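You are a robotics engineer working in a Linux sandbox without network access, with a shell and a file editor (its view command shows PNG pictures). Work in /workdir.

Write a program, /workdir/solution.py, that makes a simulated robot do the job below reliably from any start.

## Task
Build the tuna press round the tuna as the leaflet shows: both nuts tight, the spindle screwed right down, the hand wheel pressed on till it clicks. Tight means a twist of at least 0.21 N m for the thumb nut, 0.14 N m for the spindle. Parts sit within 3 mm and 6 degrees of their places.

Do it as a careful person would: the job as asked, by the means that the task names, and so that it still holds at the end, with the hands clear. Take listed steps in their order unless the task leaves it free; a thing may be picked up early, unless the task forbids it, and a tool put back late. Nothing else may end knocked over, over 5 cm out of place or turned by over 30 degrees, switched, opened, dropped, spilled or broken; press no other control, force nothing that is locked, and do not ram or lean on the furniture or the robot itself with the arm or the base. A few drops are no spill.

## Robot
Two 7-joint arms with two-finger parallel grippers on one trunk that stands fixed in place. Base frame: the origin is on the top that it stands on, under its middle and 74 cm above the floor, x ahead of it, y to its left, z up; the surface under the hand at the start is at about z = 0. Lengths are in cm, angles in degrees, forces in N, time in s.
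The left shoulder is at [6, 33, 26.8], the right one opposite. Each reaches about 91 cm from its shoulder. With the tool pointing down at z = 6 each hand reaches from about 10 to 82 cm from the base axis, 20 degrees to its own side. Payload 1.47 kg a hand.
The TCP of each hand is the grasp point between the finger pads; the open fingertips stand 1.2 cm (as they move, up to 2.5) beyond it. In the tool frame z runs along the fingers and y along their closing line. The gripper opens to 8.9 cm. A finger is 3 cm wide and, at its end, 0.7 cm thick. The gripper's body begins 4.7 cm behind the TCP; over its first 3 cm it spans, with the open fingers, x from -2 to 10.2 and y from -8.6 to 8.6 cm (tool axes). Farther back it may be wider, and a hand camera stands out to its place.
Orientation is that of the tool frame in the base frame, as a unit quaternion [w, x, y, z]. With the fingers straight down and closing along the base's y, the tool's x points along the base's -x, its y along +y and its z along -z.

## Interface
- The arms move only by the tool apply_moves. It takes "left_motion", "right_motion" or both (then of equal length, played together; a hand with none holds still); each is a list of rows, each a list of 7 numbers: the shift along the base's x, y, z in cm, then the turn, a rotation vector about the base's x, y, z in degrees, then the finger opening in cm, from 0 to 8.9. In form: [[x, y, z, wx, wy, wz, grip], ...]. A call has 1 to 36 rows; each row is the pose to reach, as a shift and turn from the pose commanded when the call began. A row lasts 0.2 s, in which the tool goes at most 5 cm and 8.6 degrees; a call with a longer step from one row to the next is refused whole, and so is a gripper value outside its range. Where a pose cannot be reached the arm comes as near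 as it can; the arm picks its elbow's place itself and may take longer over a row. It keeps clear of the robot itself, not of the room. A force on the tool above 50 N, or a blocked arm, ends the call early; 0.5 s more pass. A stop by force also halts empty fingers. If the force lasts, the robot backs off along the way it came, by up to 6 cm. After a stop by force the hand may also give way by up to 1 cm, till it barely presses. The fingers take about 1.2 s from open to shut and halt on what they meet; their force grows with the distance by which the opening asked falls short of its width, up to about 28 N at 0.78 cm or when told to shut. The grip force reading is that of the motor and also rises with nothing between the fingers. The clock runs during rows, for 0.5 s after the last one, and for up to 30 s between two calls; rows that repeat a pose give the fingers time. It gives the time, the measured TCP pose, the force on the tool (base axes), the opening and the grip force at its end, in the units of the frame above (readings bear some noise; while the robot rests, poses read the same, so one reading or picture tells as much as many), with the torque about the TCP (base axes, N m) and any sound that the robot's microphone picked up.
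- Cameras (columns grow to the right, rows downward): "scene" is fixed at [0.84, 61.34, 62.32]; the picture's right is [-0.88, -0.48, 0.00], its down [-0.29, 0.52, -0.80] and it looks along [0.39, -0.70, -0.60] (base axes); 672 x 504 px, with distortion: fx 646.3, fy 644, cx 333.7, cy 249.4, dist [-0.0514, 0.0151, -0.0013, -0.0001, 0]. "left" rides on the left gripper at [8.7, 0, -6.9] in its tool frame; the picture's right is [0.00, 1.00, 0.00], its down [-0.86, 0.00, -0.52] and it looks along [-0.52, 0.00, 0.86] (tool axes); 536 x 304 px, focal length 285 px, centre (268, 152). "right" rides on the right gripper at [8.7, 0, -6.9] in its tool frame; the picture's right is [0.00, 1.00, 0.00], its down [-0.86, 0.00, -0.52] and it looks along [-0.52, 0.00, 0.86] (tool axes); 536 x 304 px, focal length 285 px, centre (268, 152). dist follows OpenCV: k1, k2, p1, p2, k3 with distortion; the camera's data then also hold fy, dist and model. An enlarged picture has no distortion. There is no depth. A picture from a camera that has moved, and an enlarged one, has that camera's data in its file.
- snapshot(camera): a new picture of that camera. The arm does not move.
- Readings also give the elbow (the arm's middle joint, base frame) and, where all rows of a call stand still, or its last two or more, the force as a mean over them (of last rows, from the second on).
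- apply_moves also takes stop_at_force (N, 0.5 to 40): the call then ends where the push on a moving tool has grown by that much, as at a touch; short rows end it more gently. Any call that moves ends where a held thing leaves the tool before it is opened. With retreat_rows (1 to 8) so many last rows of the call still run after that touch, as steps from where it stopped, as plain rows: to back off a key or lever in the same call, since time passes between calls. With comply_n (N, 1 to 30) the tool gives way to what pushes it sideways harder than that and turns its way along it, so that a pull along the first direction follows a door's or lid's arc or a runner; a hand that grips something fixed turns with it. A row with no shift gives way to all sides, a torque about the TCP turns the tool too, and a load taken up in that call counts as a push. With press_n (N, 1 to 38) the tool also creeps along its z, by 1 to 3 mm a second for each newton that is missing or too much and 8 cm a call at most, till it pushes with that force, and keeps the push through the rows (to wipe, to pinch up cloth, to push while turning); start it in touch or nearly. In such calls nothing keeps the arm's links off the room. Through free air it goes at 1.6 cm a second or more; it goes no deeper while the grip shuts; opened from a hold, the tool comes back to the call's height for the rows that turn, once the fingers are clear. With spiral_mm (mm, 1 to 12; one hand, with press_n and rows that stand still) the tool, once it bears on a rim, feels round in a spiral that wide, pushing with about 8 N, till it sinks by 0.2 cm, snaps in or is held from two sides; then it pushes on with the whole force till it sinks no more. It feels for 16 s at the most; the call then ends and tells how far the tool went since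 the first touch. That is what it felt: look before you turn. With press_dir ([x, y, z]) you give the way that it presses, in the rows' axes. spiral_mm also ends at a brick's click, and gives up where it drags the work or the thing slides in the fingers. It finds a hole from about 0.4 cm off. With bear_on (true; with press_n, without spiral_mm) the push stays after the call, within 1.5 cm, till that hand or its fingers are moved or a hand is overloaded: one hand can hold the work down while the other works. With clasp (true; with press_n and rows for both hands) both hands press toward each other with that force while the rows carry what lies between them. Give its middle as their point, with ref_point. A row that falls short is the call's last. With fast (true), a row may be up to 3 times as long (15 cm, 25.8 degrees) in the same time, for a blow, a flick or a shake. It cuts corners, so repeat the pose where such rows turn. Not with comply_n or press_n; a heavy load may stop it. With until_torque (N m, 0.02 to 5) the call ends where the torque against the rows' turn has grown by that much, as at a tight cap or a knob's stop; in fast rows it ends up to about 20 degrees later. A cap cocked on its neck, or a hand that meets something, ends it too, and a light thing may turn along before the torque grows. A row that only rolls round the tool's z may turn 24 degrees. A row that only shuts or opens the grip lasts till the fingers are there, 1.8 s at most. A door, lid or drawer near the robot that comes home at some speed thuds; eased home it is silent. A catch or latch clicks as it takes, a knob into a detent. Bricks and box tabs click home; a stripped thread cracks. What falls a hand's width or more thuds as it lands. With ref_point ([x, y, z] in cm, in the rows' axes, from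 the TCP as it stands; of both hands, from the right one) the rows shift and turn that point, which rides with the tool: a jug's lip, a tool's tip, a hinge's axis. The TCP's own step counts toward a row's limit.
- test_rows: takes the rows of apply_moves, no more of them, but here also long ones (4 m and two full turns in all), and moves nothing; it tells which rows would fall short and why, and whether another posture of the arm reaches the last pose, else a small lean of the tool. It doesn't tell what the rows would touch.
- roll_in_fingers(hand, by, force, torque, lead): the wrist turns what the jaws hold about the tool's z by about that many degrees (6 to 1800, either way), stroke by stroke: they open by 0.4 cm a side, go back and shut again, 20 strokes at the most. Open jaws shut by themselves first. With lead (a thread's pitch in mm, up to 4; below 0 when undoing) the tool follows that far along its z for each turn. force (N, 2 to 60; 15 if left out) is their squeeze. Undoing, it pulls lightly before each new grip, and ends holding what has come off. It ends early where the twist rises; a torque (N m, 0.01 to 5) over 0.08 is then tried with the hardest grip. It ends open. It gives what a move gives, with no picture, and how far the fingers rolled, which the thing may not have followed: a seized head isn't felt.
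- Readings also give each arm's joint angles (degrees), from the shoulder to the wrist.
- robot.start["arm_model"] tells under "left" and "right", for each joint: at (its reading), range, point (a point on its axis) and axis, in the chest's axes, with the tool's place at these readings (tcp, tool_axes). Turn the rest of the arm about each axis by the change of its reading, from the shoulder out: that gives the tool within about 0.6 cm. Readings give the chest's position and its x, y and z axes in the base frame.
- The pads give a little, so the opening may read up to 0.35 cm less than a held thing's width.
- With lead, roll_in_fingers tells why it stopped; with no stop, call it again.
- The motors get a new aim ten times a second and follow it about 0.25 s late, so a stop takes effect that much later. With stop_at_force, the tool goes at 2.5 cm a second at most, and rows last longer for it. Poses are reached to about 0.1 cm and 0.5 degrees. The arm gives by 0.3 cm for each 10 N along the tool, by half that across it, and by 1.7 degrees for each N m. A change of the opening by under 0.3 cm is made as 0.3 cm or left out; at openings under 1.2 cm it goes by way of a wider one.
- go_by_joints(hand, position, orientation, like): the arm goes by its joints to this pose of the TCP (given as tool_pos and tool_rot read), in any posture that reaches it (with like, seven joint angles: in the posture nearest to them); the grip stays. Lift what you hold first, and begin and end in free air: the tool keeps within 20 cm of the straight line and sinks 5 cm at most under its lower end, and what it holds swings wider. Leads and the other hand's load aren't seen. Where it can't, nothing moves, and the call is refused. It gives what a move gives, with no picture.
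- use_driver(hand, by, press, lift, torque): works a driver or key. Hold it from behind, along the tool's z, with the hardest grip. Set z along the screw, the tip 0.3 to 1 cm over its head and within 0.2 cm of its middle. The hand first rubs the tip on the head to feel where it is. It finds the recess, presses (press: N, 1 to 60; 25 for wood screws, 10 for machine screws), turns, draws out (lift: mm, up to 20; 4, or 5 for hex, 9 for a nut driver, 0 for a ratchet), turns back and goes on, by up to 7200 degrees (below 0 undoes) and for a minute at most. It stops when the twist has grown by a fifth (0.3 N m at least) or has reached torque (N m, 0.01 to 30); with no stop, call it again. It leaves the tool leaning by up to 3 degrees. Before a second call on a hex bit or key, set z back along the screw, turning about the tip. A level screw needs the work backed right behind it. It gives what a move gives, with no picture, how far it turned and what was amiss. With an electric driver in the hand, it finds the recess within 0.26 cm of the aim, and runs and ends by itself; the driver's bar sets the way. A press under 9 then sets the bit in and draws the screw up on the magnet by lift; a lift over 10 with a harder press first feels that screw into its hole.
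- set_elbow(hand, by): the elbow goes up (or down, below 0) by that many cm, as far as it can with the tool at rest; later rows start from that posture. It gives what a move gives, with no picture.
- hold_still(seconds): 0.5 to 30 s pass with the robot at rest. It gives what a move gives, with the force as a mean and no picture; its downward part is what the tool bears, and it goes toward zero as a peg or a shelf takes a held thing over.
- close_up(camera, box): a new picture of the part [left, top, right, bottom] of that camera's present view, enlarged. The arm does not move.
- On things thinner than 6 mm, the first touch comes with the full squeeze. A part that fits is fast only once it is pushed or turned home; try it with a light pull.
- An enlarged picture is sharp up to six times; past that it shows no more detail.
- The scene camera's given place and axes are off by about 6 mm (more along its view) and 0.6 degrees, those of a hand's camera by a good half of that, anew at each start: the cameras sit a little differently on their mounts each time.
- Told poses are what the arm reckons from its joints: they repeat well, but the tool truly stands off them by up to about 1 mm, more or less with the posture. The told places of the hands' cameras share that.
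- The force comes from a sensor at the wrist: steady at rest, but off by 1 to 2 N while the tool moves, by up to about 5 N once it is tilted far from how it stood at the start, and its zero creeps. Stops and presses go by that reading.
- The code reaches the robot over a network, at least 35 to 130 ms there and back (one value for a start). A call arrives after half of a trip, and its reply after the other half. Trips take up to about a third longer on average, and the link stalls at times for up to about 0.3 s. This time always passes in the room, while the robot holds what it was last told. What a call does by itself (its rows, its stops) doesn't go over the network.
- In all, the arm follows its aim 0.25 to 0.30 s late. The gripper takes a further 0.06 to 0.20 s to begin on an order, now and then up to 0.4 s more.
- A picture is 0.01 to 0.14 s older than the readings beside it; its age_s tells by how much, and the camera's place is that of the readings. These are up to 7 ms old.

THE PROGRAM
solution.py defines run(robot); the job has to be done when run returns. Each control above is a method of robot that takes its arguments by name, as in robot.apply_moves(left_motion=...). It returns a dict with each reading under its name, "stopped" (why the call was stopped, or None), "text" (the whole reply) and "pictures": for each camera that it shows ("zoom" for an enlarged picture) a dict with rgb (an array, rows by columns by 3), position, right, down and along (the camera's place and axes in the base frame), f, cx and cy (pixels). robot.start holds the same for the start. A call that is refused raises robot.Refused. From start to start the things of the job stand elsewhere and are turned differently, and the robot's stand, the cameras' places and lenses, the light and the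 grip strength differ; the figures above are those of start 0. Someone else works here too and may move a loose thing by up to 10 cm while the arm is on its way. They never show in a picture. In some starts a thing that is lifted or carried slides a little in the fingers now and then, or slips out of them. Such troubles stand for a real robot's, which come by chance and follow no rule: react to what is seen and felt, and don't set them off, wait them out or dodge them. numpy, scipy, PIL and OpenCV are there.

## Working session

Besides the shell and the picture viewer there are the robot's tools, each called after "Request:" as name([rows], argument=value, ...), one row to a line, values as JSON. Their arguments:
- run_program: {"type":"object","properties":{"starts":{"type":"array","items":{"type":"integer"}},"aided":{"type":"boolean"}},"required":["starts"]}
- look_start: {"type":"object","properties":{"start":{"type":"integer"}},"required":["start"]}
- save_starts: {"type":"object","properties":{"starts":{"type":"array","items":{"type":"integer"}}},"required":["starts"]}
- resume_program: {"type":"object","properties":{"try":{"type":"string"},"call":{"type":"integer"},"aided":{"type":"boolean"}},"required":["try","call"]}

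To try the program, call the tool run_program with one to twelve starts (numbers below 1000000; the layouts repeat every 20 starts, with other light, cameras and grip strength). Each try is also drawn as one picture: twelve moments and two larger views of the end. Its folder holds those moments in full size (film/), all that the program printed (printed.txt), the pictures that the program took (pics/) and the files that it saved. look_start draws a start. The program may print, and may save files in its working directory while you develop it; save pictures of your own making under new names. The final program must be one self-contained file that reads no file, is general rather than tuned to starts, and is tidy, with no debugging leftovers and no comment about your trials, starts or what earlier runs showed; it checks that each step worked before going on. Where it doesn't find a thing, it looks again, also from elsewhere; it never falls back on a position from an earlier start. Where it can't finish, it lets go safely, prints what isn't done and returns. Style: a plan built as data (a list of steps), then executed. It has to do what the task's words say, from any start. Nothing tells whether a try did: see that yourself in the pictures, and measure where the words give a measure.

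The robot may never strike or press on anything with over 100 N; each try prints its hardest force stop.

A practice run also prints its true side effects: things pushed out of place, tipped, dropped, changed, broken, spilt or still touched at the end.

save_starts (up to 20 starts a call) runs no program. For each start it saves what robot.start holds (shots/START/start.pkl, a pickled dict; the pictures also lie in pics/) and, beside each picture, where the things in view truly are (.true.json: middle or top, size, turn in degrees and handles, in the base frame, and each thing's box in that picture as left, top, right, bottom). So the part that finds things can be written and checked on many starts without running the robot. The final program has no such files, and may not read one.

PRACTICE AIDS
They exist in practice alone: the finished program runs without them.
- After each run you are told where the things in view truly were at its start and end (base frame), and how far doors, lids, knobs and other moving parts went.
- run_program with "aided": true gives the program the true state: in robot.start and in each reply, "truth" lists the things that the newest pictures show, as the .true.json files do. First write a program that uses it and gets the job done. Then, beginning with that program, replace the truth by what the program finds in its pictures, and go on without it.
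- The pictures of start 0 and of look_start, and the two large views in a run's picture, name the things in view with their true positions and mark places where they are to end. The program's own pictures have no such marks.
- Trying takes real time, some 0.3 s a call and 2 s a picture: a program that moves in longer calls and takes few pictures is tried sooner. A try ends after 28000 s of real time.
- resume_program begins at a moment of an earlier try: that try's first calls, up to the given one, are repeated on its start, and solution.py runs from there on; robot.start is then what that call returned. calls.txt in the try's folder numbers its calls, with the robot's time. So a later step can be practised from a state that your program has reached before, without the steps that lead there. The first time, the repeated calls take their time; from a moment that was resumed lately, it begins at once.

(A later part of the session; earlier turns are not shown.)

```bash
cd /workdir; cat src/c_vision.py src/d_arm.py
```

```text
# ---------------------------------------------------------------------------- seeing

def ramp(value, low, high):
    return np.clip((value - low) / (high - low), 0.0, 1.0)


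def sample(image, uv):
    flat = uv.reshape(-1, 2).astype(np.float32)
    padded = np.resize(flat, (len(flat) // 1000 + 1, 1000, 2))
    values = cv2.remap(image, padded, None, cv2.INTER_LINEAR, borderMode=cv2.BORDER_CONSTANT)
    return values.reshape(-1, *image.shape[2:])[:len(flat)].reshape(uv.shape[:-1] + image.shape[2:])


def grid(middle, reach, step):
    """Points on the table in a square round the middle."""
    ticks = np.arange(-reach, reach + step / 2, step)
    return np.stack(np.meshgrid(middle[0] + ticks, middle[1] + ticks, [0.0]), -1).reshape(-1, 3)


# How well a pixel fits each paint, from 0 to 1, given the logarithms of its red, green and blue.
PAINTS = {
    "blue": lambda r, g, b: ramp(b - r, 0.3, 0.5),
    "red": lambda r, g, b: ramp(r - g - 1.5 * np.maximum(g - b, 0), 0.25, 0.45),
    "brass": lambda r, g, b: np.maximum(ramp(g - b, 0.45, 0.75), ramp(g, 5.2, 5.4) * (0.4 + 0.6 * ramp(g - b, 0.1, 0.3))),
    "flesh": lambda r, g, b: ramp(r - b, 0.2, 0.35) * ramp(g - b, 0.6, 0.45) * ramp(r - g, 0.6, 0.45) * ramp(r, 4.2, 4.8),
    "white": lambda r, g, b: ramp(abs(r - b), 0.32, 0.16) * ramp(g, 4.5, 4.9),
    "black": lambda r, g, b: ramp(abs(r - b), 0.35, 0.15) * ramp(g, 5.25, 4.85),
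    "metal": lambda r, g, b: 0.5 + 0.5 * ramp(abs(r - b), 0.32, 0.16),
    "light": lambda r, g, b: (g + b) / 2,
    "any": lambda r, g, b: np.ones_like(r),
}


class View:
    """A picture with its camera. mount corrects the told camera pose, tint the colour cast."""

    def __init__(self, picture, mount, tint):
        self.image = np.asarray(picture["rgb"], np.float32) / np.float32(tint)
        self.size = np.array(self.image.shape[1::-1])
        self.f = picture["f"]
        self.centre = np.array([picture["cx"], picture["cy"]]) - 0.5
        self.told = Pose(np.array(picture["position"], float),
                         np.array([picture["right"], picture["down"], picture["along"]], float).T)
        self.smooth = cv2.GaussianBlur(self.image, (0, 0), 0.8)
        self.screens = []       # solids, with their pose, that may stand in front of what is sought
        self.by_colour = 1.0    # how much the paint counts beside the edges
        self.blank([])
        self.correct(mount)

    def correct(self, mount):
        self.camera = self.told @ Pose(mount[:3], turn(mount[3:]))

    def blank(self, known):
        """Leaves the known solids, each set with its pose, out of the search for other things."""
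        self.unknown = np.ones(self.image.shape[:2], np.float32)
        for solids, where in known:
            for solid in solids:
                corners = np.int32(self.project(where.to_world(solid.skin(0.6))))
                cv2.fillConvexPoly(self.unknown, cv2.convexHull(corners), 0)
        self.unknown = cv2.erode(self.unknown, np.ones((5, 5)))
        self.fields = {}

    def project(self, points):
        q = self.camera.to_local(points)
        return self.centre + self.f * q[..., :2] / np.maximum(q[..., 2:], 1.0)

    def shows(self, uv, border=3):
        inside = (uv > border) & (uv < self.size - 1 - border)
        return inside[..., 0] & inside[..., 1]

    def scale(self, point):
        """Pixels to the centimetre at that point."""
        return self.f / max(self.camera.to_local(point)[2], 1.0)

    def normals(self, points, tangents):
        along = unit(self.project(points + 0.01 * tangents) - self.project(points))
        return np.stack([along[..., 1], -along[..., 0]], -1)

    def grain(self, blur):
        """The direction of the edges, as a doubled angle, with a length of up to one."""
        blur = round(2 * max(blur, 1.0)) / 2
        if blur not in self.fields:
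            image = np.log(cv2.GaussianBlur(self.image, (0, 0), 0.7 * blur) + 25)
            gx, gy = (cv2.Sobel(image, -1, *d) * blur / 8 for d in ((1, 0), (0, 1)))
            tensor = np.dstack([(gx * gx - gy * gy).mean(2), (2 * gx * gy).mean(2), (gx * gx + gy * gy).mean(2)])
            tensor = cv2.GaussianBlur(tensor, (0, 0), 0.5 * blur)
            strength = np.sqrt(tensor[..., 2:])
            self.fields[blur] = tensor[..., :2] / (strength + 1e-4) / (strength + 0.035) * self.unknown[..., None]
        return self.fields[blur]

    def paint(self, name):
        if name not in self.fields:
            self.fields[name] = np.float32(PAINTS[name](*np.log(self.smooth + 6).transpose(2, 0, 1)) * self.unknown)
        return self.fields[name]

    def sees(self, part, pose, points):
        """Which of the part's points neither the part itself nor one of the screens hides."""
        seen = in_sight(part.solids, points, pose.to_local(self.camera.pos), min(part.span, 14))
        points = pose.to_world(points)
        for solids, where in self.screens:
            seen &= in_sight(solids, where.to_local(points), where.to_local(self.camera.pos), 14)
        return seen

    def outline(self, part, pose, striped=False):
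        """The part's edges that show: points, tangents and weights, in the part's frame."""
        eye = pose.to_local(self.camera.pos)
        edges = [edge for solid in part.solids for edge in solid.edges(eye)]
        edges += [stripe for solid in part.solids if striped for stripe in solid.stripes(eye)]
        points, tangents = (np.vstack([edge[k] for edge in edges]) for k in (0, 1))
        weights = np.concatenate([np.full(len(edge[0]), edge[2]) for edge in edges])
        seen = self.sees(part, pose, points)
        return points[seen], tangents[seen], weights[seen]

    def read_off(self, image, points, shifts):
        """The image's values at the points under each of the shifts, and which are in the frame. The others read 0."""
        q = np.float32(self.camera.to_local(points)).T[:, None] + np.float32(shifts @ self.camera.rot).T[:, :, None]
        zoom = np.float32(self.f) / np.maximum(q[2], 1)
        u, v = (q[k] * zoom + np.float32(self.centre[k]) for k in (0, 1))
        width, height = self.size.tolist()
        shown = (u > 1) & (v > 1) & (u < width - 2) & (v < height - 2)
        return cv2.remap(image, np.where(shown, u, np.float32(-9)), v, cv2.INTER_LINEAR), shown

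    def likeness(self, part, pose, shifts, blur):
        """For each shift of the pose: how like the part the picture is, and the share that it shows."""
        polished = isinstance(part.solids[0], Polished) and max(pose.lean, angle_between(pose.axis, self.camera.pos - pose.pos)) > 50
        if polished and blur > 0.12:
            return self.glint(part, pose, shifts)
        points, tangents, weights = self.outline(part, pose, polished)
        if not len(points):
            return np.zeros((2, len(shifts)))
        points = pose.to_world(points)
        nx, ny = self.normals(points, tangents @ pose.rot.T).T
        doubled = np.float32(np.column_stack([nx * nx - ny * ny, 2 * nx * ny]) * weights[:, None])
        grain, shown = self.read_off(self.grain(blur * self.scale(points.mean(0))), points, shifts)
        share = shown @ np.float32(weights)
        score = np.maximum(grain.reshape(len(shifts), -1) @ doubled.ravel(), 0) / (share + 1e-6)
        skin = part.skin[distance(part.solids, part.skin + 0.1 * pose.rot[2]) > 0.03]
        skin = skin[::len(skin) // 60 + 1]
        skin = skin[self.sees(part, pose, skin)]
        if len(skin) and self.by_colour:
            fitting, shown = self.read_off(self.paint(part.paint), pose.to_world(skin), shifts)
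            score *= 1 - self.by_colour * (1 - (fitting.sum(1) + 0.7) / (shown.sum(1) + 1))
        if polished:
            score += 0.5 * self.glint(part, pose, shifts)[0]
        return np.array([score, share / weights.sum()])

    def glint(self, part, pose, shifts):
        """A likeness that needs no sharp edges: a polished part on its side shines where it faces the camera."""
        eye = unit(pose.to_local(self.camera.pos) - part.middle)
        facing = unit(eye * [1, 1, 0])
        z, w = np.stack(np.meshgrid(spread(-0.7, part.height + 0.7, 0.25), spread(-1.6, 1.6, 0.25))).reshape(2, -1)
        radius = np.max([s.outer * (s.z0 <= z) * (z < s.z1) for s in part.solids], axis=0)
        bulge = np.sqrt(np.maximum(radius ** 2 - w ** 2, 0))
        points = z[:, None] * UP + w[:, None] * np.cross(UP, facing) + bulge[:, None] * facing
        shine = (bulge / (radius + 1e-6)) ** 6
        light, shown = self.read_off(self.paint("light"), pose.to_world(points), shifts)
        light = np.clip(light - np.median(light, axis=1, keepdims=True), 0, 0.7)
        score = light @ np.float32(unit(shine - shine.mean())) / np.sqrt(len(z) * (light.var(1) + 0.004))
        return np.array([np.maximum(score, 0) ** 2 * min(1.25 * (1 - eye[2] ** 2), 1) ** 2, shown.all(1)])

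    def promise(self, part, places):
        """A quick guess whether the part could lie at each of the places: edges and paint are near."""
        size = int(part.radius * self.scale(self.camera.pos * [1, 1, 0]) / 2) * 4 + 1
        edgy = cv2.dilate(np.linalg.norm(self.grain(1.5), axis=2), np.ones((size + 4, size + 4)))
        painted = cv2.dilate(cv2.blur(self.paint(part.paint), (size // 2, size // 2)), np.ones((size, size)))
        uv = self.project(places)
        return (sample(edgy, uv) > 0.4) & (sample(painted, uv) > 0.4)

    def scan(self, part, rot, places, step):
        """The likeness for the part, turned by rot, with its middle at each of many places."""
        result = np.zeros((2, len(places)))
        near = np.flatnonzero(self.shows(self.project(places), -10))
        tiles = np.floor(places[near, :2] / (60 * step)) @ [1, 1000]
        for tile in np.unique(tiles):
            chosen = near[tiles == tile]
            middle = places[chosen].mean(0)
            result[:, chosen] = self.likeness(part, Pose(middle - rot @ part.middle, rot), places[chosen] - middle, 0.6 * step)
        return result

    def trace(self, points, tangents, reach):
        """Looks across each edge point for the picture's own edge: its place, normal and strength."""
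        uv, n = self.project(points), self.normals(points, tangents)
        s = np.arange(-reach - 1.0, reach + 1.01, 0.5)
        across = uv[:, None] + s[:, None] * n[:, None]
        along = (n @ [[0, 1], [-1, 0]])[:, None]
        profile = np.mean([sample(self.smooth, across + k * along) for k in (-1.5, 0, 1.5)], axis=0)
        slope = np.linalg.norm(profile[:, 2:] - profile[:, :-2], axis=2)
        before, here, after = slope[:, :-2], slope[:, 1:-1], slope[:, 2:]
        peaks = here * (here >= before) * (here > after)
        i, k = np.arange(len(uv)), np.argmax(peaks * np.exp(-(s[2:-2] / reach) ** 2), axis=1)
        a, b, c = before[i, k], here[i, k], after[i, k]
        offset = s[2:-2][k] + 0.25 * (a - c) / np.minimum(a - 2 * b + c, -1e-3) * (peaks[i, k] > 0)
        return uv + offset[:, None] * n, n, ramp(peaks[i, k], 2.0, 12.0) * self.shows(uv, reach + 3)


def pooled(results):
    """One score from the likeness and the share shown in each of several views."""
    scores, shares = np.moveaxis(np.array(results), 1, 0)
    return np.sum(scores * shares, axis=0) / np.maximum(shares.sum(0), 0.8)


def best_match(views, part, poses, shifts, blur):
    """The best score among the poses with each of the shifts, and the pose that has it."""
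    scores = np.array([pooled([view.likeness(part, pose, shifts, blur) for view in views]) for pose in poses])
    i, k = np.unravel_index(np.argmax(scores), scores.shape)
    return scores[i, k], poses[i].shifted(shifts[k])


def score_at(views, part, pose):
    return best_match(views, part, [pose], np.zeros((1, 3)), 0.08)[0]


def fit(views, part, pose_of, count, reaches=(0.25, 0.15, 0.1), prior=0.05):
    """Finds the count parameters of pose_of that lay the part's edges on those in the views."""
    x = np.zeros(count)
    for reach in reaches:
        pose, found = pose_of(x), []
        for view in views:
            points, tangents, weights = view.outline(part, pose)
            scale = view.scale(pose.to_world(part.middle))
            uv, n, strength = view.trace(pose.to_world(points), tangents @ pose.rot.T, max(2.0, reach * scale))
            found.append((view, points, uv, n / scale / (0.4 * reach), weights * strength))

        def misfit(x):
            pose, terms = pose_of(x), [prior * x]
            for view, points, uv, n, weights in found:
                errors = np.sum((view.project(pose.to_world(points)) - uv) * n, axis=1)
                terms.append(np.sign(errors) * np.sqrt(weights * np.log1p(errors ** 2)))
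            return np.concatenate(terms)

        x = least_squares(misfit, x, max_nfev=20, xtol=1e-4).x
    return x


# ---------------------------------------------------------------------------- the arms

WIDE_OPEN = 8.9
CAMERA = Pose(np.array([8.7, 0.0, -6.9]), turn([0, -31.1, 0]) @ turn([0, 0, 90]))
FRAME, FOCAL = np.array([536, 304]), 285.0
BODY = (Box((-2.6, -5.2, -8), (2.6, 5.2, -4.7)), Box((-3.8, -5.2, -16), (3.8, 5.2, -8)),
        Box((-6.1, -2, -12.2), (-3.8, 2, -8.2)), Box((3.8, -1, -13), (8, 1, -8.5)),
        Box((7, -1.8, -10), (10.6, 1.8, -6.2)), Tube(5.5, -28, -16))


def fingertips(opening):
    """How far the fingertips stand beyond the TCP; they swing on links 5.5 cm long."""
    return np.sqrt(5.5 ** 2 - (opening / 2 - 0.9) ** 2) - 3.0


def fingers(opening):
    """The fingers with their links, as boxes in the tool frame."""
    tip, inner = fingertips(opening), opening / 2
    sections = ((1.55, 0.85, 0, 4.2), (1.25, 1.6, 0.9, 4.2), (1.5, 2.2, 3.8, 5), (1.5, 3.6, 4.9, 6), (1.5, 5.2, 5.8, 9))
    return tuple(Box((-x, min(side * inner, side * (inner + thick)), tip - end), (x, max(side * inner, side * (inner + thick)), tip - begin))
                 for x, thick, begin, end in sections for side in (-1, 1))


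@lru_cache(maxsize=None)
def hand_skin(opening):
    return np.vstack([box.skin(0.4 if k < 4 else 0.9) for k, box in enumerate(fingers(opening))] + [s.skin(1.2) for s in BODY])


class Slipped(Trouble):
    """The held part has left the fingers."""


class Refused(Trouble):
    """The robot finds no way to a pose."""


class Arm:
    """One arm with its hand and camera: what it last read, and the moves that it can make."""

    def __init__(self, robot, side):
        self.robot, self.side = robot, side
        start = robot.start
        chest = Pose(np.array(start["chest position"]), np.array(start["chest axes"]).T)
        model = start["arm_model"][side]
        self.zero, self.limits = np.array(model["at"]), np.array(model["range"])
        self.pivots = chest.to_world(model["point"])
        self.axes = unit(model["axis"]) @ chest.rot.T
        self.tool = chest @ Pose(np.array(model["tcp"]), turn(rotvec(np.array(model["tool_axes"]).T)))
        self.read(start)
        self.aim, self.grip = self.pose, WIDE_OPEN
        self.mount, self.tint = np.zeros(6), np.ones(3)
        self.press = None       # the press's frame as this arm reckons it
        self.load = None        # the thing in the fingers
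        self.held = None        # its pose in the tool frame
        self.width = 0.0        # its width between the fingers
        self.parked = False
        self.yaws = (-135, 45) if side == "left" else (135, -45)    # these fit between the rods

    def read(self, reply):
        w, x, y, z = reply[f"{self.side}_tool_rot"]
        self.pose = Pose(np.array(reply[f"{self.side}_tool_pos"]), Rotation.from_quat([x, y, z, w]).as_matrix())
        self.joints = np.array(reply[f"{self.side}_joint angles"])
        self.force = np.array(reply[f"{self.side}_ft_force"])
        self.torque = np.array(reply[f"{self.side}_wrist_torque"])
        self.opening = reply[f"{self.side}_opening"]
        self.stopped = reply.get("stopped") or ""
        return reply

    def chain(self, joints):
        """The tool's pose at these joint angles, and the pivots and axes of the joints."""
        frame, pivots, axes = Pose(np.zeros(3)), [], []
        for pivot, axis, rot in zip(self.pivots, self.axes, turn(self.axes * (joints - self.zero)[:, None])):
            pivots.append(frame.to_world(pivot))
            axes.append(frame.rot @ axis)
            frame = frame @ Pose(pivot - rot @ pivot, rot)
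        return frame @ self.tool, np.array(pivots), np.array(axes)

    def posture(self, pose):
        """Joint angles for the pose with the elbow straight above the arm's line, or None."""
        sense = np.sign(self.axes[0][2])
        azimuth = bearing(pose.pos - 20 * pose.axis - self.pivots[0])
        upright = swing(pose.axis, -UP) @ pose.rot
        joints = np.array([azimuth * sense, -10, 0, 115, 0, 75, wrap((azimuth - bearing(upright[:, 0])) * sense)])
        free = [0, 1, 3, 4, 5, 6]
        for _ in range(40):
            tool, pivots, axes = self.chain(joints)
            error = np.r_[pose.pos - tool.pos, 20 * np.radians(rotvec(pose.rot @ tool.rot.T))]
            if np.linalg.norm(error) < 0.02:
                inside = np.all((joints > self.limits[:, 0] + 5) & (joints < self.limits[:, 1] - 5))
                return joints if inside and joints[3] > 24 and joints[5] > 12 else None
            jacobian = np.hstack([np.cross(axes, tool.pos - pivots), 20 * axes])[free].T
            change = np.degrees(np.linalg.solve(jacobian.T @ jacobian + np.eye(6), jacobian.T @ error))
            joints[free] += change * min(1.0, 20 / np.abs(change).max())
        return None

    def forearm(self, joints):
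        """Points on the middle line of the forearm."""
        pivots = self.chain(joints)[1]
        return np.linspace(pivots[3], pivots[5], 8)

    def shape(self):
        """Points on the hand and on what it holds, in the tool frame."""
        hand = hand_skin(round(self.opening, 1))
        return np.vstack([hand, self.held.to_world(self.load.part.skin)]) if self.load else hand

    def swing_to(self, pose, halvings=2):
        """Goes to the pose by the joints, which also brings the elbow in; a long way in stages."""
        joints = self.posture(pose)
        if joints is None:
            raise Refused(f"the {self.side} hand does not reach {pose.pos.round(1)}")
        x, y, z, w = Rotation.from_matrix(pose.rot).as_quat().tolist()
        self.parked = False
        try:
            reply = self.read(self.robot.go_by_joints(hand=self.side, position=pose.pos.tolist(),
                                                      orientation=[w, x, y, z], like=joints.tolist()))
        except self.robot.Refused as refusal:
            note('refused', refusal, self.joints.round(), joints.round())
            if not halvings:
                raise Refused(f"the {self.side} arm cannot go there: {refusal}") from None
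            self.swing_to(self.chain((self.joints + joints) / 2)[0], halvings - 1)
            return self.swing_to(pose, halvings - 1)
        self.aim = self.pose if reply["stopped"] else pose
        return self.must_pass(reply)

    def move(self, pose=None, grip=None, step=4.0, rest=0, **options):
        """Goes straight to the pose, step cm a row, and stays there for rest more rows."""
        pose = pose or self.aim
        self.grip = self.grip if grip is None else float(np.clip(grip, 0, WIDE_OPEN))
        self.parked = False
        for _ in range(8):
            way = np.r_[pose.pos - self.aim.pos, rotvec(pose.rot @ self.aim.rot.T)]
            count = int(max(1, np.ceil(np.linalg.norm(way[:3]) / step), np.ceil(np.linalg.norm(way[3:]) / 8)))
            shares = np.arange(1, min(count, 36 - rest) + 1) / count
            rows = [[*(way * share).tolist(), self.grip] for share in np.r_[shares, [shares[-1]] * rest]]
            reply = self.read(self.robot.apply_moves(**{f"{self.side}_motion": rows}, **options))
            stopped, share = self.stopped, shares[-1]
            if "row's line" in stopped:
                share = (self.pose.pos - self.aim.pos) @ way[:3] / max(way[:3] @ way[:3], 1e-6)
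            self.aim = Pose(self.aim.pos + share * way[:3], turn(share * way[3:]) @ self.aim.rot)
            if stopped and "row's line" not in stopped:
                self.aim = self.pose
            self.must_hold(reply)
            if "left the tool" not in stopped and (stopped or share == 1):
                break
        return reply

    def go(self, pose=None, **options):
        """A move that is to meet nothing."""
        self.must_pass(self.move(pose, **options))

    def feel_to(self, pose, step, force):
        """Goes slowly to the pose, or till it touches something. True if it got there."""
        free = self.force
        for _ in range(4):
            if not self.move(pose, step=step, stop_at_force=force)["stopped"]:
                return True
            onward = np.clip(pose.pos - self.aim.pos, -0.1, 0.1)
            self.move(self.aim.shifted(onward), rest=2)
            if np.linalg.norm(self.force - free) > 1.5:
                break
        return np.linalg.norm(pose.pos - self.pose.pos) < 0.2

    def must_hold(self, reply):
        if self.load and ("left the tool" in self.stopped or self.opening < self.width - 0.9):
            raise Slipped(f"the {self.load.part.name} slipped out of the fingers")

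    def must_pass(self, reply):
        self.must_hold(reply)
        if reply["stopped"]:
            raise Trouble(f"the {self.side} hand was stopped: {reply['stopped']}")

    def wait(self):
        self.must_hold(self.read(self.robot.hold_still(seconds=0.5)))

    def view(self, box):
        """A picture of that part of the camera's frame, once the arm has come to rest."""
        self.wait()
        picture = self.robot.close_up(camera=self.side, box=[int(v) for v in box])["pictures"]["zoom"]
        view = View(picture, self.mount, self.tint)
        view.screens = [(fingers(min(self.opening, WIDE_OPEN)), self.pose)]
        return view

    def view_of(self, points, margin):
        """A close-up that holds the points, with margin cm round them."""
        q = (self.pose @ CAMERA).to_local(points)
        uv = FRAME / 2 + FOCAL * q[:, :2] / q[:, 2:]
        size = FRAME * np.clip(np.max((np.ptp(uv, axis=0) + 2 * margin * FOCAL / q[:, 2].mean()) / FRAME), 0.2, 1)
        corner = np.clip((uv.min(0) + uv.max(0) - size) / 2, 0, FRAME - size)
        return self.view([*corner, *(corner + size)])
```

```bash
cd /workdir; cat src/e_bench.py src/f_grips.py
```

```text
# ---------------------------------------------------------------------------- what is where

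LEANING = 5.0       # a thing that leans by more than this is first set down flat
TOPPLED = 35.0      # and one that leans by more than this has to be turned upright
ELBOW = 15.5        # from the middle of an elbow to a wall, with a margin
TRUNK = Tube(6.0, 0, 60)
ARM_BASE = (Tube(6.8, 0, 18), Tube(10.5, 18, 36))


@dataclass(eq=False)
class Thing:
    part: Part
    pose: Pose = None       # None while it is not known
    seat: Pose = None       # where it sits in the press's frame, once it is built in
    fallen: bool = False    # it may lie in any way
    doubts: list = field(default_factory=list)  # poses at which it was seen, but could not be had
    trail: list = field(default_factory=list)   # places near which it is likely to be, if it is lost

    @property
    def middle(self):
        return self.pose.to_world(self.part.middle)

    def doubt(self):
        """Gives up the pose, so that the thing is looked for anew, and less readily seen there."""
        self.doubts.append(self.pose)
        self.pose = None


def low_point(part, rot):
    """How far the part reaches below its middle when it is turned by rot."""
    lean = np.radians(angle_between(rot[:, 2], UP))
    if lean < 0.01 or part is BRIDGE:
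        return part.height / 2
    return max(s.outer * np.sin(lean) + (part.height / 2 - z) * np.cos(lean) for s in part.solids for z in (s.z0, s.z1))


def tumbled(part, pose, by):
    """The pose turned about the part's middle, with its lowest point kept at the same height."""
    rot = turn(by) @ pose.rot
    middle = pose.to_world(part.middle) + (low_point(part, rot) - low_point(part, pose.rot)) * UP
    return Pose(middle - rot @ part.middle, rot)


def close_match(view, part, pose, reach, tilts=()):
    """The part's score and pose in a close view, given about where and how it rests, and the tilts to try."""
    def best(pose, lean):
        pose = tumbled(part, pose, (lean - pose.lean) * unit(np.cross(UP, pose.axis + [1e-6, 0, 0])))
        turns = [[a, b, 0] for a, b in product(tilts, repeat=2)] if tilts else np.outer(spins, UP)
        blur = 0.05 if lying and part is SPINDLE else 0.1
        return best_match([view], part, [tumbled(part, pose, by) for by in turns], grid([0, 0], reach, 0.1), blur)

    def pose_of(x):
        return tumbled(part, pose, 10 * x[2:] * [bool(tilts), bool(tilts), lying or part.repeat > 0]).shifted([*x[:2], 0])

    lying = TOPPLED < pose.lean < 150
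    spins = range(-24, 25, 4) if lying or part is WHEEL else range(-4, 5) if part is BRIDGE else [0]
    if not lying and LEANING < pose.lean < 180 - LEANING:
        tilts = tilts or range(-8, 9, 4)
    found = [best(pose, lean) for lean in (part.sides if lying else [pose.lean])]
    if lying and part not in (SPACER, SLEEVE, TUNA):
        found += [best(tumbled(part, pose, 180 * UP), lean) for lean in part.sides]
    elif part.mark and not tilts:
        found += [best(pose, 180 - pose.lean)]
    facing = pose.axis @ unit(view.camera.pos - pose.pos)
    if part.mark and not tilts and abs(facing) > 0.3:
        head_on, foot_on = found if facing > 0 else found[::-1]
        marked = best_match([view], part.mark, [foot_on[1]], grid([0, 0], 0.1, 0.05), 0.05)[0] > part.mark.clear
        found = [foot_on if marked else head_on]
    score, pose = max(found, key=lambda match: match[0] * (1.1 if match is found[0] else 1.0))
    return score, pose_of(fit([view], part, pose_of, 5)) if score > part.clear else pose


class Bench:
    """The press, its board and the loose things round it."""

    def __init__(self, press, arms):
        self.press = press
        self.posts = (TRUNK, *(replace(tube, x=arm.pivots[0][0], y=arm.pivots[0][1]) for arm in arms for tube in ARM_BASE))
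        self.leaflet = press @ LEAFLET_STAND
        self.things = []

    def off(self, box, places):
        """How far the places lie outside the outline of a box of the press's frame."""
        return box.distance(self.press.to_local(places) * [1, 1, 0] + box.high[2] * UP - 1e-3 * UP)

    def ground(self, places):
        return np.select([self.off(PLINTH, places) <= 0, self.off(BOARD, places) <= 0], [PLINTH_TOP, BOARD_TOP], 0.0)

    def others(self, skip=None):
        return [thing for thing in self.things if thing.pose and thing is not skip]

    def screens(self, thing):
        """What may hide the thing from a camera."""
        near = [other for other in self.others(thing) if np.linalg.norm(other.middle - thing.middle) < 16]
        return [(RODS + PRESS.solids[:1], self.press)] + [(other.part.solids, other.pose) for other in near]

    def clearance(self, points, skip=None, posts=True):
        """For each point, the distance (up to 8) to anything but the flat tops and the thing to skip."""
        fixed = [((*PRESS.solids, CUP, *PINS, *BRIDGE_RESTS, *WALLS), self.press), (LEAFLET.solids, self.leaflet),
                 (self.posts if posts else (TRUNK,), at(0, 0, 0))]
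        middle = (points.min(0) + points.max(0)) / 2
        reach = np.linalg.norm(points.max(0) - middle) + 8
        least = np.full(len(points), 8.0)
        for solids, where in fixed + [(thing.part.solids, thing.pose) for thing in self.others(skip)]:
            near = [solid for solid in solids if solid.distance(where.to_local(middle)) < reach]
            if near:
                least = np.minimum(least, distance(near, where.to_local(points)))
        return least

    def headroom(self, points):
        """How far the points are from the table and from the board, taken a little larger."""
        board = Box(np.add(BOARD.low, [-0.25, -0.25, 0]), np.add(BOARD.high, [0.25, 0.25, 0]))
        return distance((TABLE, board), self.press.to_local(points)).min()

    def elbow_room(self, arm, joints):
        """By how much the elbow is farther from the walls than it needs to be. Tightly folded, it may swing out."""
        return distance(WALLS, self.press.to_local(arm.forearm(joints)[0])) - ELBOW - max(joints[3] - 165, 0) / 3

    def free_spots(self, thing):
        """A few roomy places on the board, not far from the thing."""
        places = grid(self.press.pos, 36, 2.0) + BOARD_TOP * UP
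        inside = [self.off(BOARD, places + 5 * heading(side)) <= 0 for side in range(0, 360, 90)]
        places = places[np.all(inside, axis=0)]
        along = np.outer((-8, 0, 8) if thing.part is BRIDGE else (0,), self.press.rot[:, 1])
        merit = np.min([self.clearance(places + UP + shift, thing) for shift in along], axis=0)
        merit -= 0.08 * np.linalg.norm(places - thing.middle, axis=1)
        merit -= np.maximum(24 - distance(self.posts[1:], places + UP), 0)
        spots = []
        for _ in range(3):
            spots.append(places[np.argmax(merit)])
            merit[np.linalg.norm(places - spots[-1], axis=1) < 8] = -np.inf
        return spots

    def attitudes(self, part, places, fallen):
        """The ways in which the part may rest: how likely, a rotation, and where its middle can then be."""
        ground, off_board = self.ground(places), self.off(BOARD, places)
        if part is BRIDGE:
            on_rests = np.linalg.norm(places - self.press.to_world([16.5, -25.5, 0]), axis=1) < 2
            ground = np.where(on_rests, BRIDGE_REST_TOP, ground)
        spins = np.arange(0, part.repeat, 6 if fallen or part is not BRIDGE else 180) if part.repeat else [0]
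        rots = [(1.0, self.press.rot @ turn((90 + spin) * UP)) for spin in spins]
        if part is SPINDLE or fallen and part.waist:
            yaws = range(0, 180, 6) if part is SPACER else range(0, 360, 20)
            odds, leans = 1.0 if part.height > 2 * part.radius else 0.8, part.sides[:None if fallen else 1]
            rots += [(odds, turn(lean * heading(yaw))) for lean, yaw in product(leans, yaws)]
        if part is NUT or fallen and part.mark:
            rots += [(0.85, turn([180, 0, 0]) @ turn(spin * UP)) for spin in spins]
        for odds, rot in rots:
            yield odds, rot, places + (ground + low_point(part, rot))[:, None] * UP
        if part is SLEEVE or fallen and part.radius > 2:
            for side in range(0, 360, 90):
                out = self.press.rot @ heading(side)
                beside = (off_board > 0) & (self.off(BOARD, places - 4 * out) <= 0)
                for lean in (15, 22):
                    rot = turn(lean * np.cross(UP, out))
                    yield 1.0, rot, places[beside] + low_point(part, rot) * UP

    def sighting(self, thing, views):
        """The best score and pose for the thing in the views, where nothing else is known to be."""
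        part, fallen = thing.part, thing.fallen
        known = [(LEAFLET.solids, self.leaflet), (RODS, self.press)] + [(other.part.solids, other.pose) for other in self.others(thing)]
        for view in views:
            view.blank(known + view.screens)
        places = grid(self.press.pos, 60, 0.25)
        middles = places + (self.ground(places) + min(part.height, 4 * part.radius) / 2)[:, None] * UP
        places = places[np.any([view.promise(part, middles) for view in views], axis=0)]
        behind = self.leaflet.to_local(places + part.height / 2 * UP)
        free = (behind[:, 2] > 1) | (np.abs(behind[:, 1]) > 21 + part.height / 2)
        free &= distance(self.posts, places + UP) > 0
        free &= (self.off(PLINTH, places) > part.radius / 2) | fallen & (self.off(PLINTH, places) <= 0)
        free &= (part in (SPINDLE, NUT)) | (np.linalg.norm(self.press.to_local(places) - [CUP.x, CUP.y, 0], axis=1) > CUP.outer)
        best = 0.0, None
        for odds, rot, middles in self.attitudes(part, places[free], fallen):
            if len(middles):
                scores = odds * pooled([view.scan(part, rot, middles, 0.25) for view in views])
                scores *= np.where(self.off(PLINTH, middles) > 0, 1.0, 0.55)
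                if thing.trail:
                    scores *= 1 - 0.3 * ramp(np.linalg.norm(middles[:, None, :2] - np.array(thing.trail)[:, :2], axis=2).min(1), 14, 24)
                for doubt in thing.doubts:
                    if angle_between(doubt.axis, rot[:, 2]) < 45:
                        scores *= np.where(np.linalg.norm(middles - doubt.to_world(part.middle), axis=1) < 2.5, 0.65, 1.0)
                if scores.max() > best[0]:
                    best = scores.max(), Pose(middles[np.argmax(scores)] - rot @ part.middle, rot)
        return best

    def update(self, views, least=0.85):
        """Checks the loose things against the views, and looks for those that are not where they were."""
        unsure = []
        for view in views:
            view.blank([])
        for thing in self.things:
            if thing.seat is None:
                score = best_match(views, thing.part, [thing.pose], grid([0, 0], 0.4, 0.2), 0.15)[0] if thing.pose else 0.0
                if score < 1.2 * thing.part.clear:
                    unsure.append((thing, thing.pose if score > 0.6 * thing.part.clear else None, score))
                    thing.pose = None
        for thing, former, former_score in unsure:
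            score, pose = self.sighting(thing, views)
            note('spot', thing.part.name, score, pose and pose.to_world(thing.part.middle), pose and pose.lean, former_score)
            thing.pose = pose if score > max(least * thing.part.clear, 1.5 * former_score) else former

    def place_leaflet(self, views):
        shifts = np.arange(-10, 10.1, 0.25)[:, None] * self.press.rot[:, 1]
        self.leaflet = best_match(views, LEAFLET, [self.press @ LEAFLET_STAND], shifts, 0.2)[1]


# ---------------------------------------------------------------------------- choosing a grip

FOREARM = 6.5       # radius


@dataclass(frozen=True)
class Hold:
    tool: Pose          # in the frame of the part
    width: float
    margin: float       # by how much the fingers are wider as they come
    tilt: float = 0.0
    penalty: float = 0.0


@dataclass(frozen=True)
class Grip:
    thing: Thing
    arm: Arm
    hold: Hold
    turned: np.ndarray  # about how the tool is turned where it lets go
    spot: np.ndarray    # where it sets the part down


def holds_from_above(thing, tilts=(0, 12, -12, 24, -24, 33, -33)):
    """Holds for a part that stands on its foot, or on its head."""
    part, flipped = thing.part, thing.pose.lean > 90
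    stance = Pose(part.height * UP, turn([180, 0, 0])) if flipped else at(0, 0, 0)
    spins = (0, 180) if part is BRIDGE else np.arange(22.5, 360, 45 if part is WHEEL else 15)
    for tilt, spin in product(tilts, spins):
        rot = pointing_down(spin, tilt)
        contact = ((0.2 if flipped else part.tips) + 0.6 + np.sin(np.radians(abs(tilt)))) * UP
        tool = Pose(contact - (fingertips(part.width) - 0.6) * rot[:, 2], rot)
        yield Hold(stance @ tool, part.width, 2.4, tilt, abs(tilt) / 12)


def slanted_holds(thing):
    """Holds for a quarter turn, with the part's waist near the tips and more or less near a corner."""
    part, pose, holds = thing.part, thing.pose, []
    width = max(part.width, 2 * part.radius)
    on_pad = ((0.5, 0.75), (0.9, 0.6), (1.2, 0.3), (-0.6, 0.6), (-1.1, 0.6), (-1.2, 0.3))
    for (k, tilt), (aside, deep) in product(enumerate((50, 58, 42, -35, -42)), on_pad):
        for yaw in range(0, 360, 30) if pose.lean > 150 else [bearing(-tilt * pose.axis)]:
            rot = pointing_down(yaw, tilt)
            tool = Pose(pose.to_world(part.waist * UP) - rot @ [-aside * np.sign(tilt), 0, fingertips(width) - deep], rot)
            holds.append(Hold(pose.inverse() @ tool, width, 1.6, tilt, 0.3 * k + abs(aside) - deep + 0.25))
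    return sorted(holds, key=lambda hold: hold.penalty)


def level_holds(thing):
    """Holds for moving a lying part as it is: across it at several places, or by its ends."""
    part, pose = thing.part, thing.pose
    places = [(part.height / 2, aside, part.height, 90) for aside in (0, 1, -1) if part.height < 7 and abs(pose.lean - 90) < 35]
    for z in np.arange(0.25, part.height + 0.8, 1.05):
        widest = max((s for s in part.solids if s.z0 - 1.8 < z < s.z1 + 1.8), key=lambda s: s.outer)
        if min(widest.z1, z + 1.5) - max(widest.z0, z - 1.5) > 0.65:
            places.append((z, 0, 2 * widest.outer, 0))
    holds = []
    for (z, aside, width, across), back, margin, tilt in product(places, (0, 180), (1.6, 0.9), (0, 18, -18)):
        rot = pointing_down(bearing(pose.axis) + across + back, tilt)
        tool = Pose(pose.to_world(z * UP) + rot @ [aside, 0, 0.7 - fingertips(width)], rot)
        penalty = 0.15 * abs(z - part.height / 2) + across / 300 + abs(aside) / 2 + 1.6 - margin + abs(tilt) / 15
        holds.append(Hold(pose.inverse() @ tool, width, margin, tilt, penalty))
    return sorted(holds, key=lambda hold: hold.penalty)


def setting_down(part, held, turned, spot):
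    """The tool's pose, turned about so, that rests the held part on the spot; squarely, if it is nearly square."""
    axis = turned @ held.axis
    squared = axis * ([1, 1, 0] if abs(axis[2]) < 0.7 else UP)
    if angle_between(axis, squared) < 25:
        turned = swing(axis, squared) @ turned
    return rested(part, turned @ held.rot, spot) @ held.inverse()


def rested(part, rot, spot):
    """The pose of a part that is turned by rot and rests with its waist over the spot."""
    return Pose(spot - part.waist * rot[:, 2] * [1, 1, 0] + (low_point(part, rot) - part.height / 2 * rot[2, 2]) * UP, rot)


class Planner:
    """Chooses an arm and a hold with which a thing can be both taken and set down."""

    def __init__(self, bench, arms):
        self.bench, self.arms = bench, arms
        self.failed = []    # grips to avoid from now on

    def room(self, pose, hold, margin, skip, back):
        """How clear the hand stays on its way along back to the pose."""
        hand = pose.to_world(hand_skin(round(min(hold.width + margin, WIDE_OPEN), 1)))
        if min(self.bench.headroom(hand), self.bench.headroom(pose.to_world(hand_skin(hold.width)))) < 0.12:
            return -1.0
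        return min(self.bench.clearance(hand + far * back, skip).min() for far in (0, 3, 7))

    def reach(self, arm, pose, back=0.0):
        """The joint angles for the pose, if the arm is free there, above it, and back along the tool."""
        for shift in (12 * UP, -back * pose.axis, 0)[::1 if back else 2]:
            joints = arm.posture(pose.shifted(shift))
            if joints is None or self.bench.elbow_room(arm, joints) < 0:
                return None
        return joints if self.bench.clearance(arm.forearm(joints), posts=False).min() > FOREARM + 1 else None

    def takers(self, thing, hold, skip):
        """The arms that can take the thing with this hold, each with its joint angles and the cost."""
        take = thing.pose @ hold.tool
        room = self.room(take, hold, hold.margin, skip, -take.axis)
        for arm in self.arms if room > 0.1 else ():
            joints = self.reach(arm, take, 9.0 if hold.tilt else 0.0)
            if joints is not None:
                cost = hold.penalty + max(1.5 - room, 2.6 - 4 * room, 0) + 0.012 * abs(joints[3] - 135) + 0.001 * abs(joints[6])
                cost += sum(grip.arm is arm and angle_between(grip.hold.tool.rot[:, 0], hold.tool.rot[:, 0]) < 40 for grip in self.failed)
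                yield arm, joints, cost

    def choose(self, thing, holds, puts, skip):
        """The best grip, or None. puts(arm, hold) lists the ways to set down: cost, turn and spot."""
        best, least = None, np.inf
        for hold in holds:
            if hold.penalty + 0.6 > least:
                break
            for arm, joints, cost in self.takers(thing, hold, skip):
                for extra, turned, spot in puts(arm, hold):
                    put = setting_down(thing.part, hold.tool.inverse(), turned, spot)
                    there = self.reach(arm, put) if cost + extra + 0.1 < least else None
                    if there is not None:
                        total = cost + extra + 0.003 * abs(there[3] - 135) + 0.001 * np.abs(there - joints)[4:].sum()
                        room_there = self.room(put, hold, min(hold.margin, 1.0), skip, UP) if total < least else -1.0
                        total += max(1.5 - 3 * room_there, 0)
                        if room_there > 0.1 and total < least:
                            best, least = Grip(thing, arm, hold, turned, spot), total
        return best

    def for_building_in(self, thing, seat, screwed):
        def puts(arm, hold):
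            yaws = (90, -90) if thing.part is BRIDGE else (*arm.yaws, *np.add(arm.yaws, 90))
            return [(0.4 * (k > 1), arm.press.rot @ pointing_down(yaw, hold.tilt), arm.press.to_world(seat)) for k, yaw in enumerate(yaws)]

        holds = holds_from_above(thing, (0,)) if screwed else holds_from_above(thing)
        return self.choose(thing, holds, puts, thing)

    def for_shifting(self, thing):
        """Takes a standing thing to a free spot."""
        def puts(arm, hold):
            return [(0.0, self.bench.press.rot @ pointing_down(yaw, hold.tilt), spot) for spot in spots for yaw in yaws]

        spots, yaws = self.bench.free_spots(thing), (90, -90) if thing.part is BRIDGE else (0, 90, -90)
        return self.choose(thing, holds_from_above(thing), puts, thing)

    def for_turning(self, thing, skip):
        """A turn toward upright. The spindle is laid level and then put into its holder, which is a stand for nuts too."""
        def puts(arm, hold):
            tilt = hold.tilt - by * np.sign(hold.tilt)
            return [(cost, pointing_down(yaw, tilt), spot) for cost, spot in spots for yaw in range(0, 360, 30)]

        holder = self.bench.press.to_world([CUP.x, CUP.y, CUP.z1])
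        spots = [(1.5 * (thing.part is NUT), spot) for spot in self.bench.free_spots(skip)[:2]]
        by = thing.pose.lean - 90 if thing.part is SPINDLE and thing.pose.lean > 110 else 90
        if thing.part is SPINDLE and by == 90:
            spots = [(0.0, holder - (CUP.z1 - CUP.z0) * UP)]
        elif thing.part is NUT and self.bench.clearance(holder[None] + 2 * UP, skip)[0] > 2:
            spots.insert(0, (0.0, holder))
        return self.choose(thing, slanted_holds(thing), puts, skip)

    def for_freeing(self, thing):
        """Takes a toppled thing to where there is room to turn it."""
        holds = holds_from_above(thing) if thing.pose.lean > 150 else level_holds(thing)
        holds = [hold for hold in holds if any(self.takers(thing, hold, thing))]
        for spot, by in product(self.bench.free_spots(thing) if holds else [], (0, 45, -45, 90, -90, 135, -135, 180)):
            rot = turn(by * UP) @ thing.pose.rot
            if self.for_turning(Thing(thing.part, rested(thing.part, rot, spot)), thing):
                grip = self.choose(thing, holds, lambda arm, hold: [(0.0, rot @ hold.tool.rot, spot)], thing)
                if grip:
                    return grip
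        return None

    def for_dragging(self, thing):
        """Closed fingers on the top of a thing that lies too tightly to be taken, and the freest way out."""
        def room(way):
            return self.bench.clearance(skin + way, thing).min() if self.bench.headroom(skin + way + 0.3 * UP) > 0 else -1.0

        part, pose = thing.part, thing.pose
        skin = pose.to_world(part.skin)
        top = skin[skin[:, 2] > skin[:, 2].max() - 0.1].mean(0)
        rays = [[far * heading(yaw) for far in np.arange(0.5, 8.1, 0.5)] for yaw in range(0, 360, 10)]
        ways = [way for ray in rays for way in takewhile(lambda way: room(way) > -0.2, ray)]
        way = max(ways, key=lambda way: room(way) + 0.1 * np.linalg.norm(way), default=0 * UP)
        spot = (pose.to_world(part.waist * UP) + way) * [1, 1, 0] + skin[:, 2].min() * UP
        holds = []
        for tilt, yaw in product((0, 20, -20, 35), range(0, 360, 15)):
            rot = pointing_down(yaw, tilt)
            tool = Pose(top + (0.3 + abs(tilt) / 40) * UP - fingertips(0) * rot[:, 2], rot)
            holds.append(Hold(pose.inverse() @ tool, 0.0, 0.0, tilt, abs(tilt) / 20))
        return self.choose(thing, holds, lambda arm, hold: [(0.0, pose.rot @ hold.tool.rot, spot)], thing)
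```

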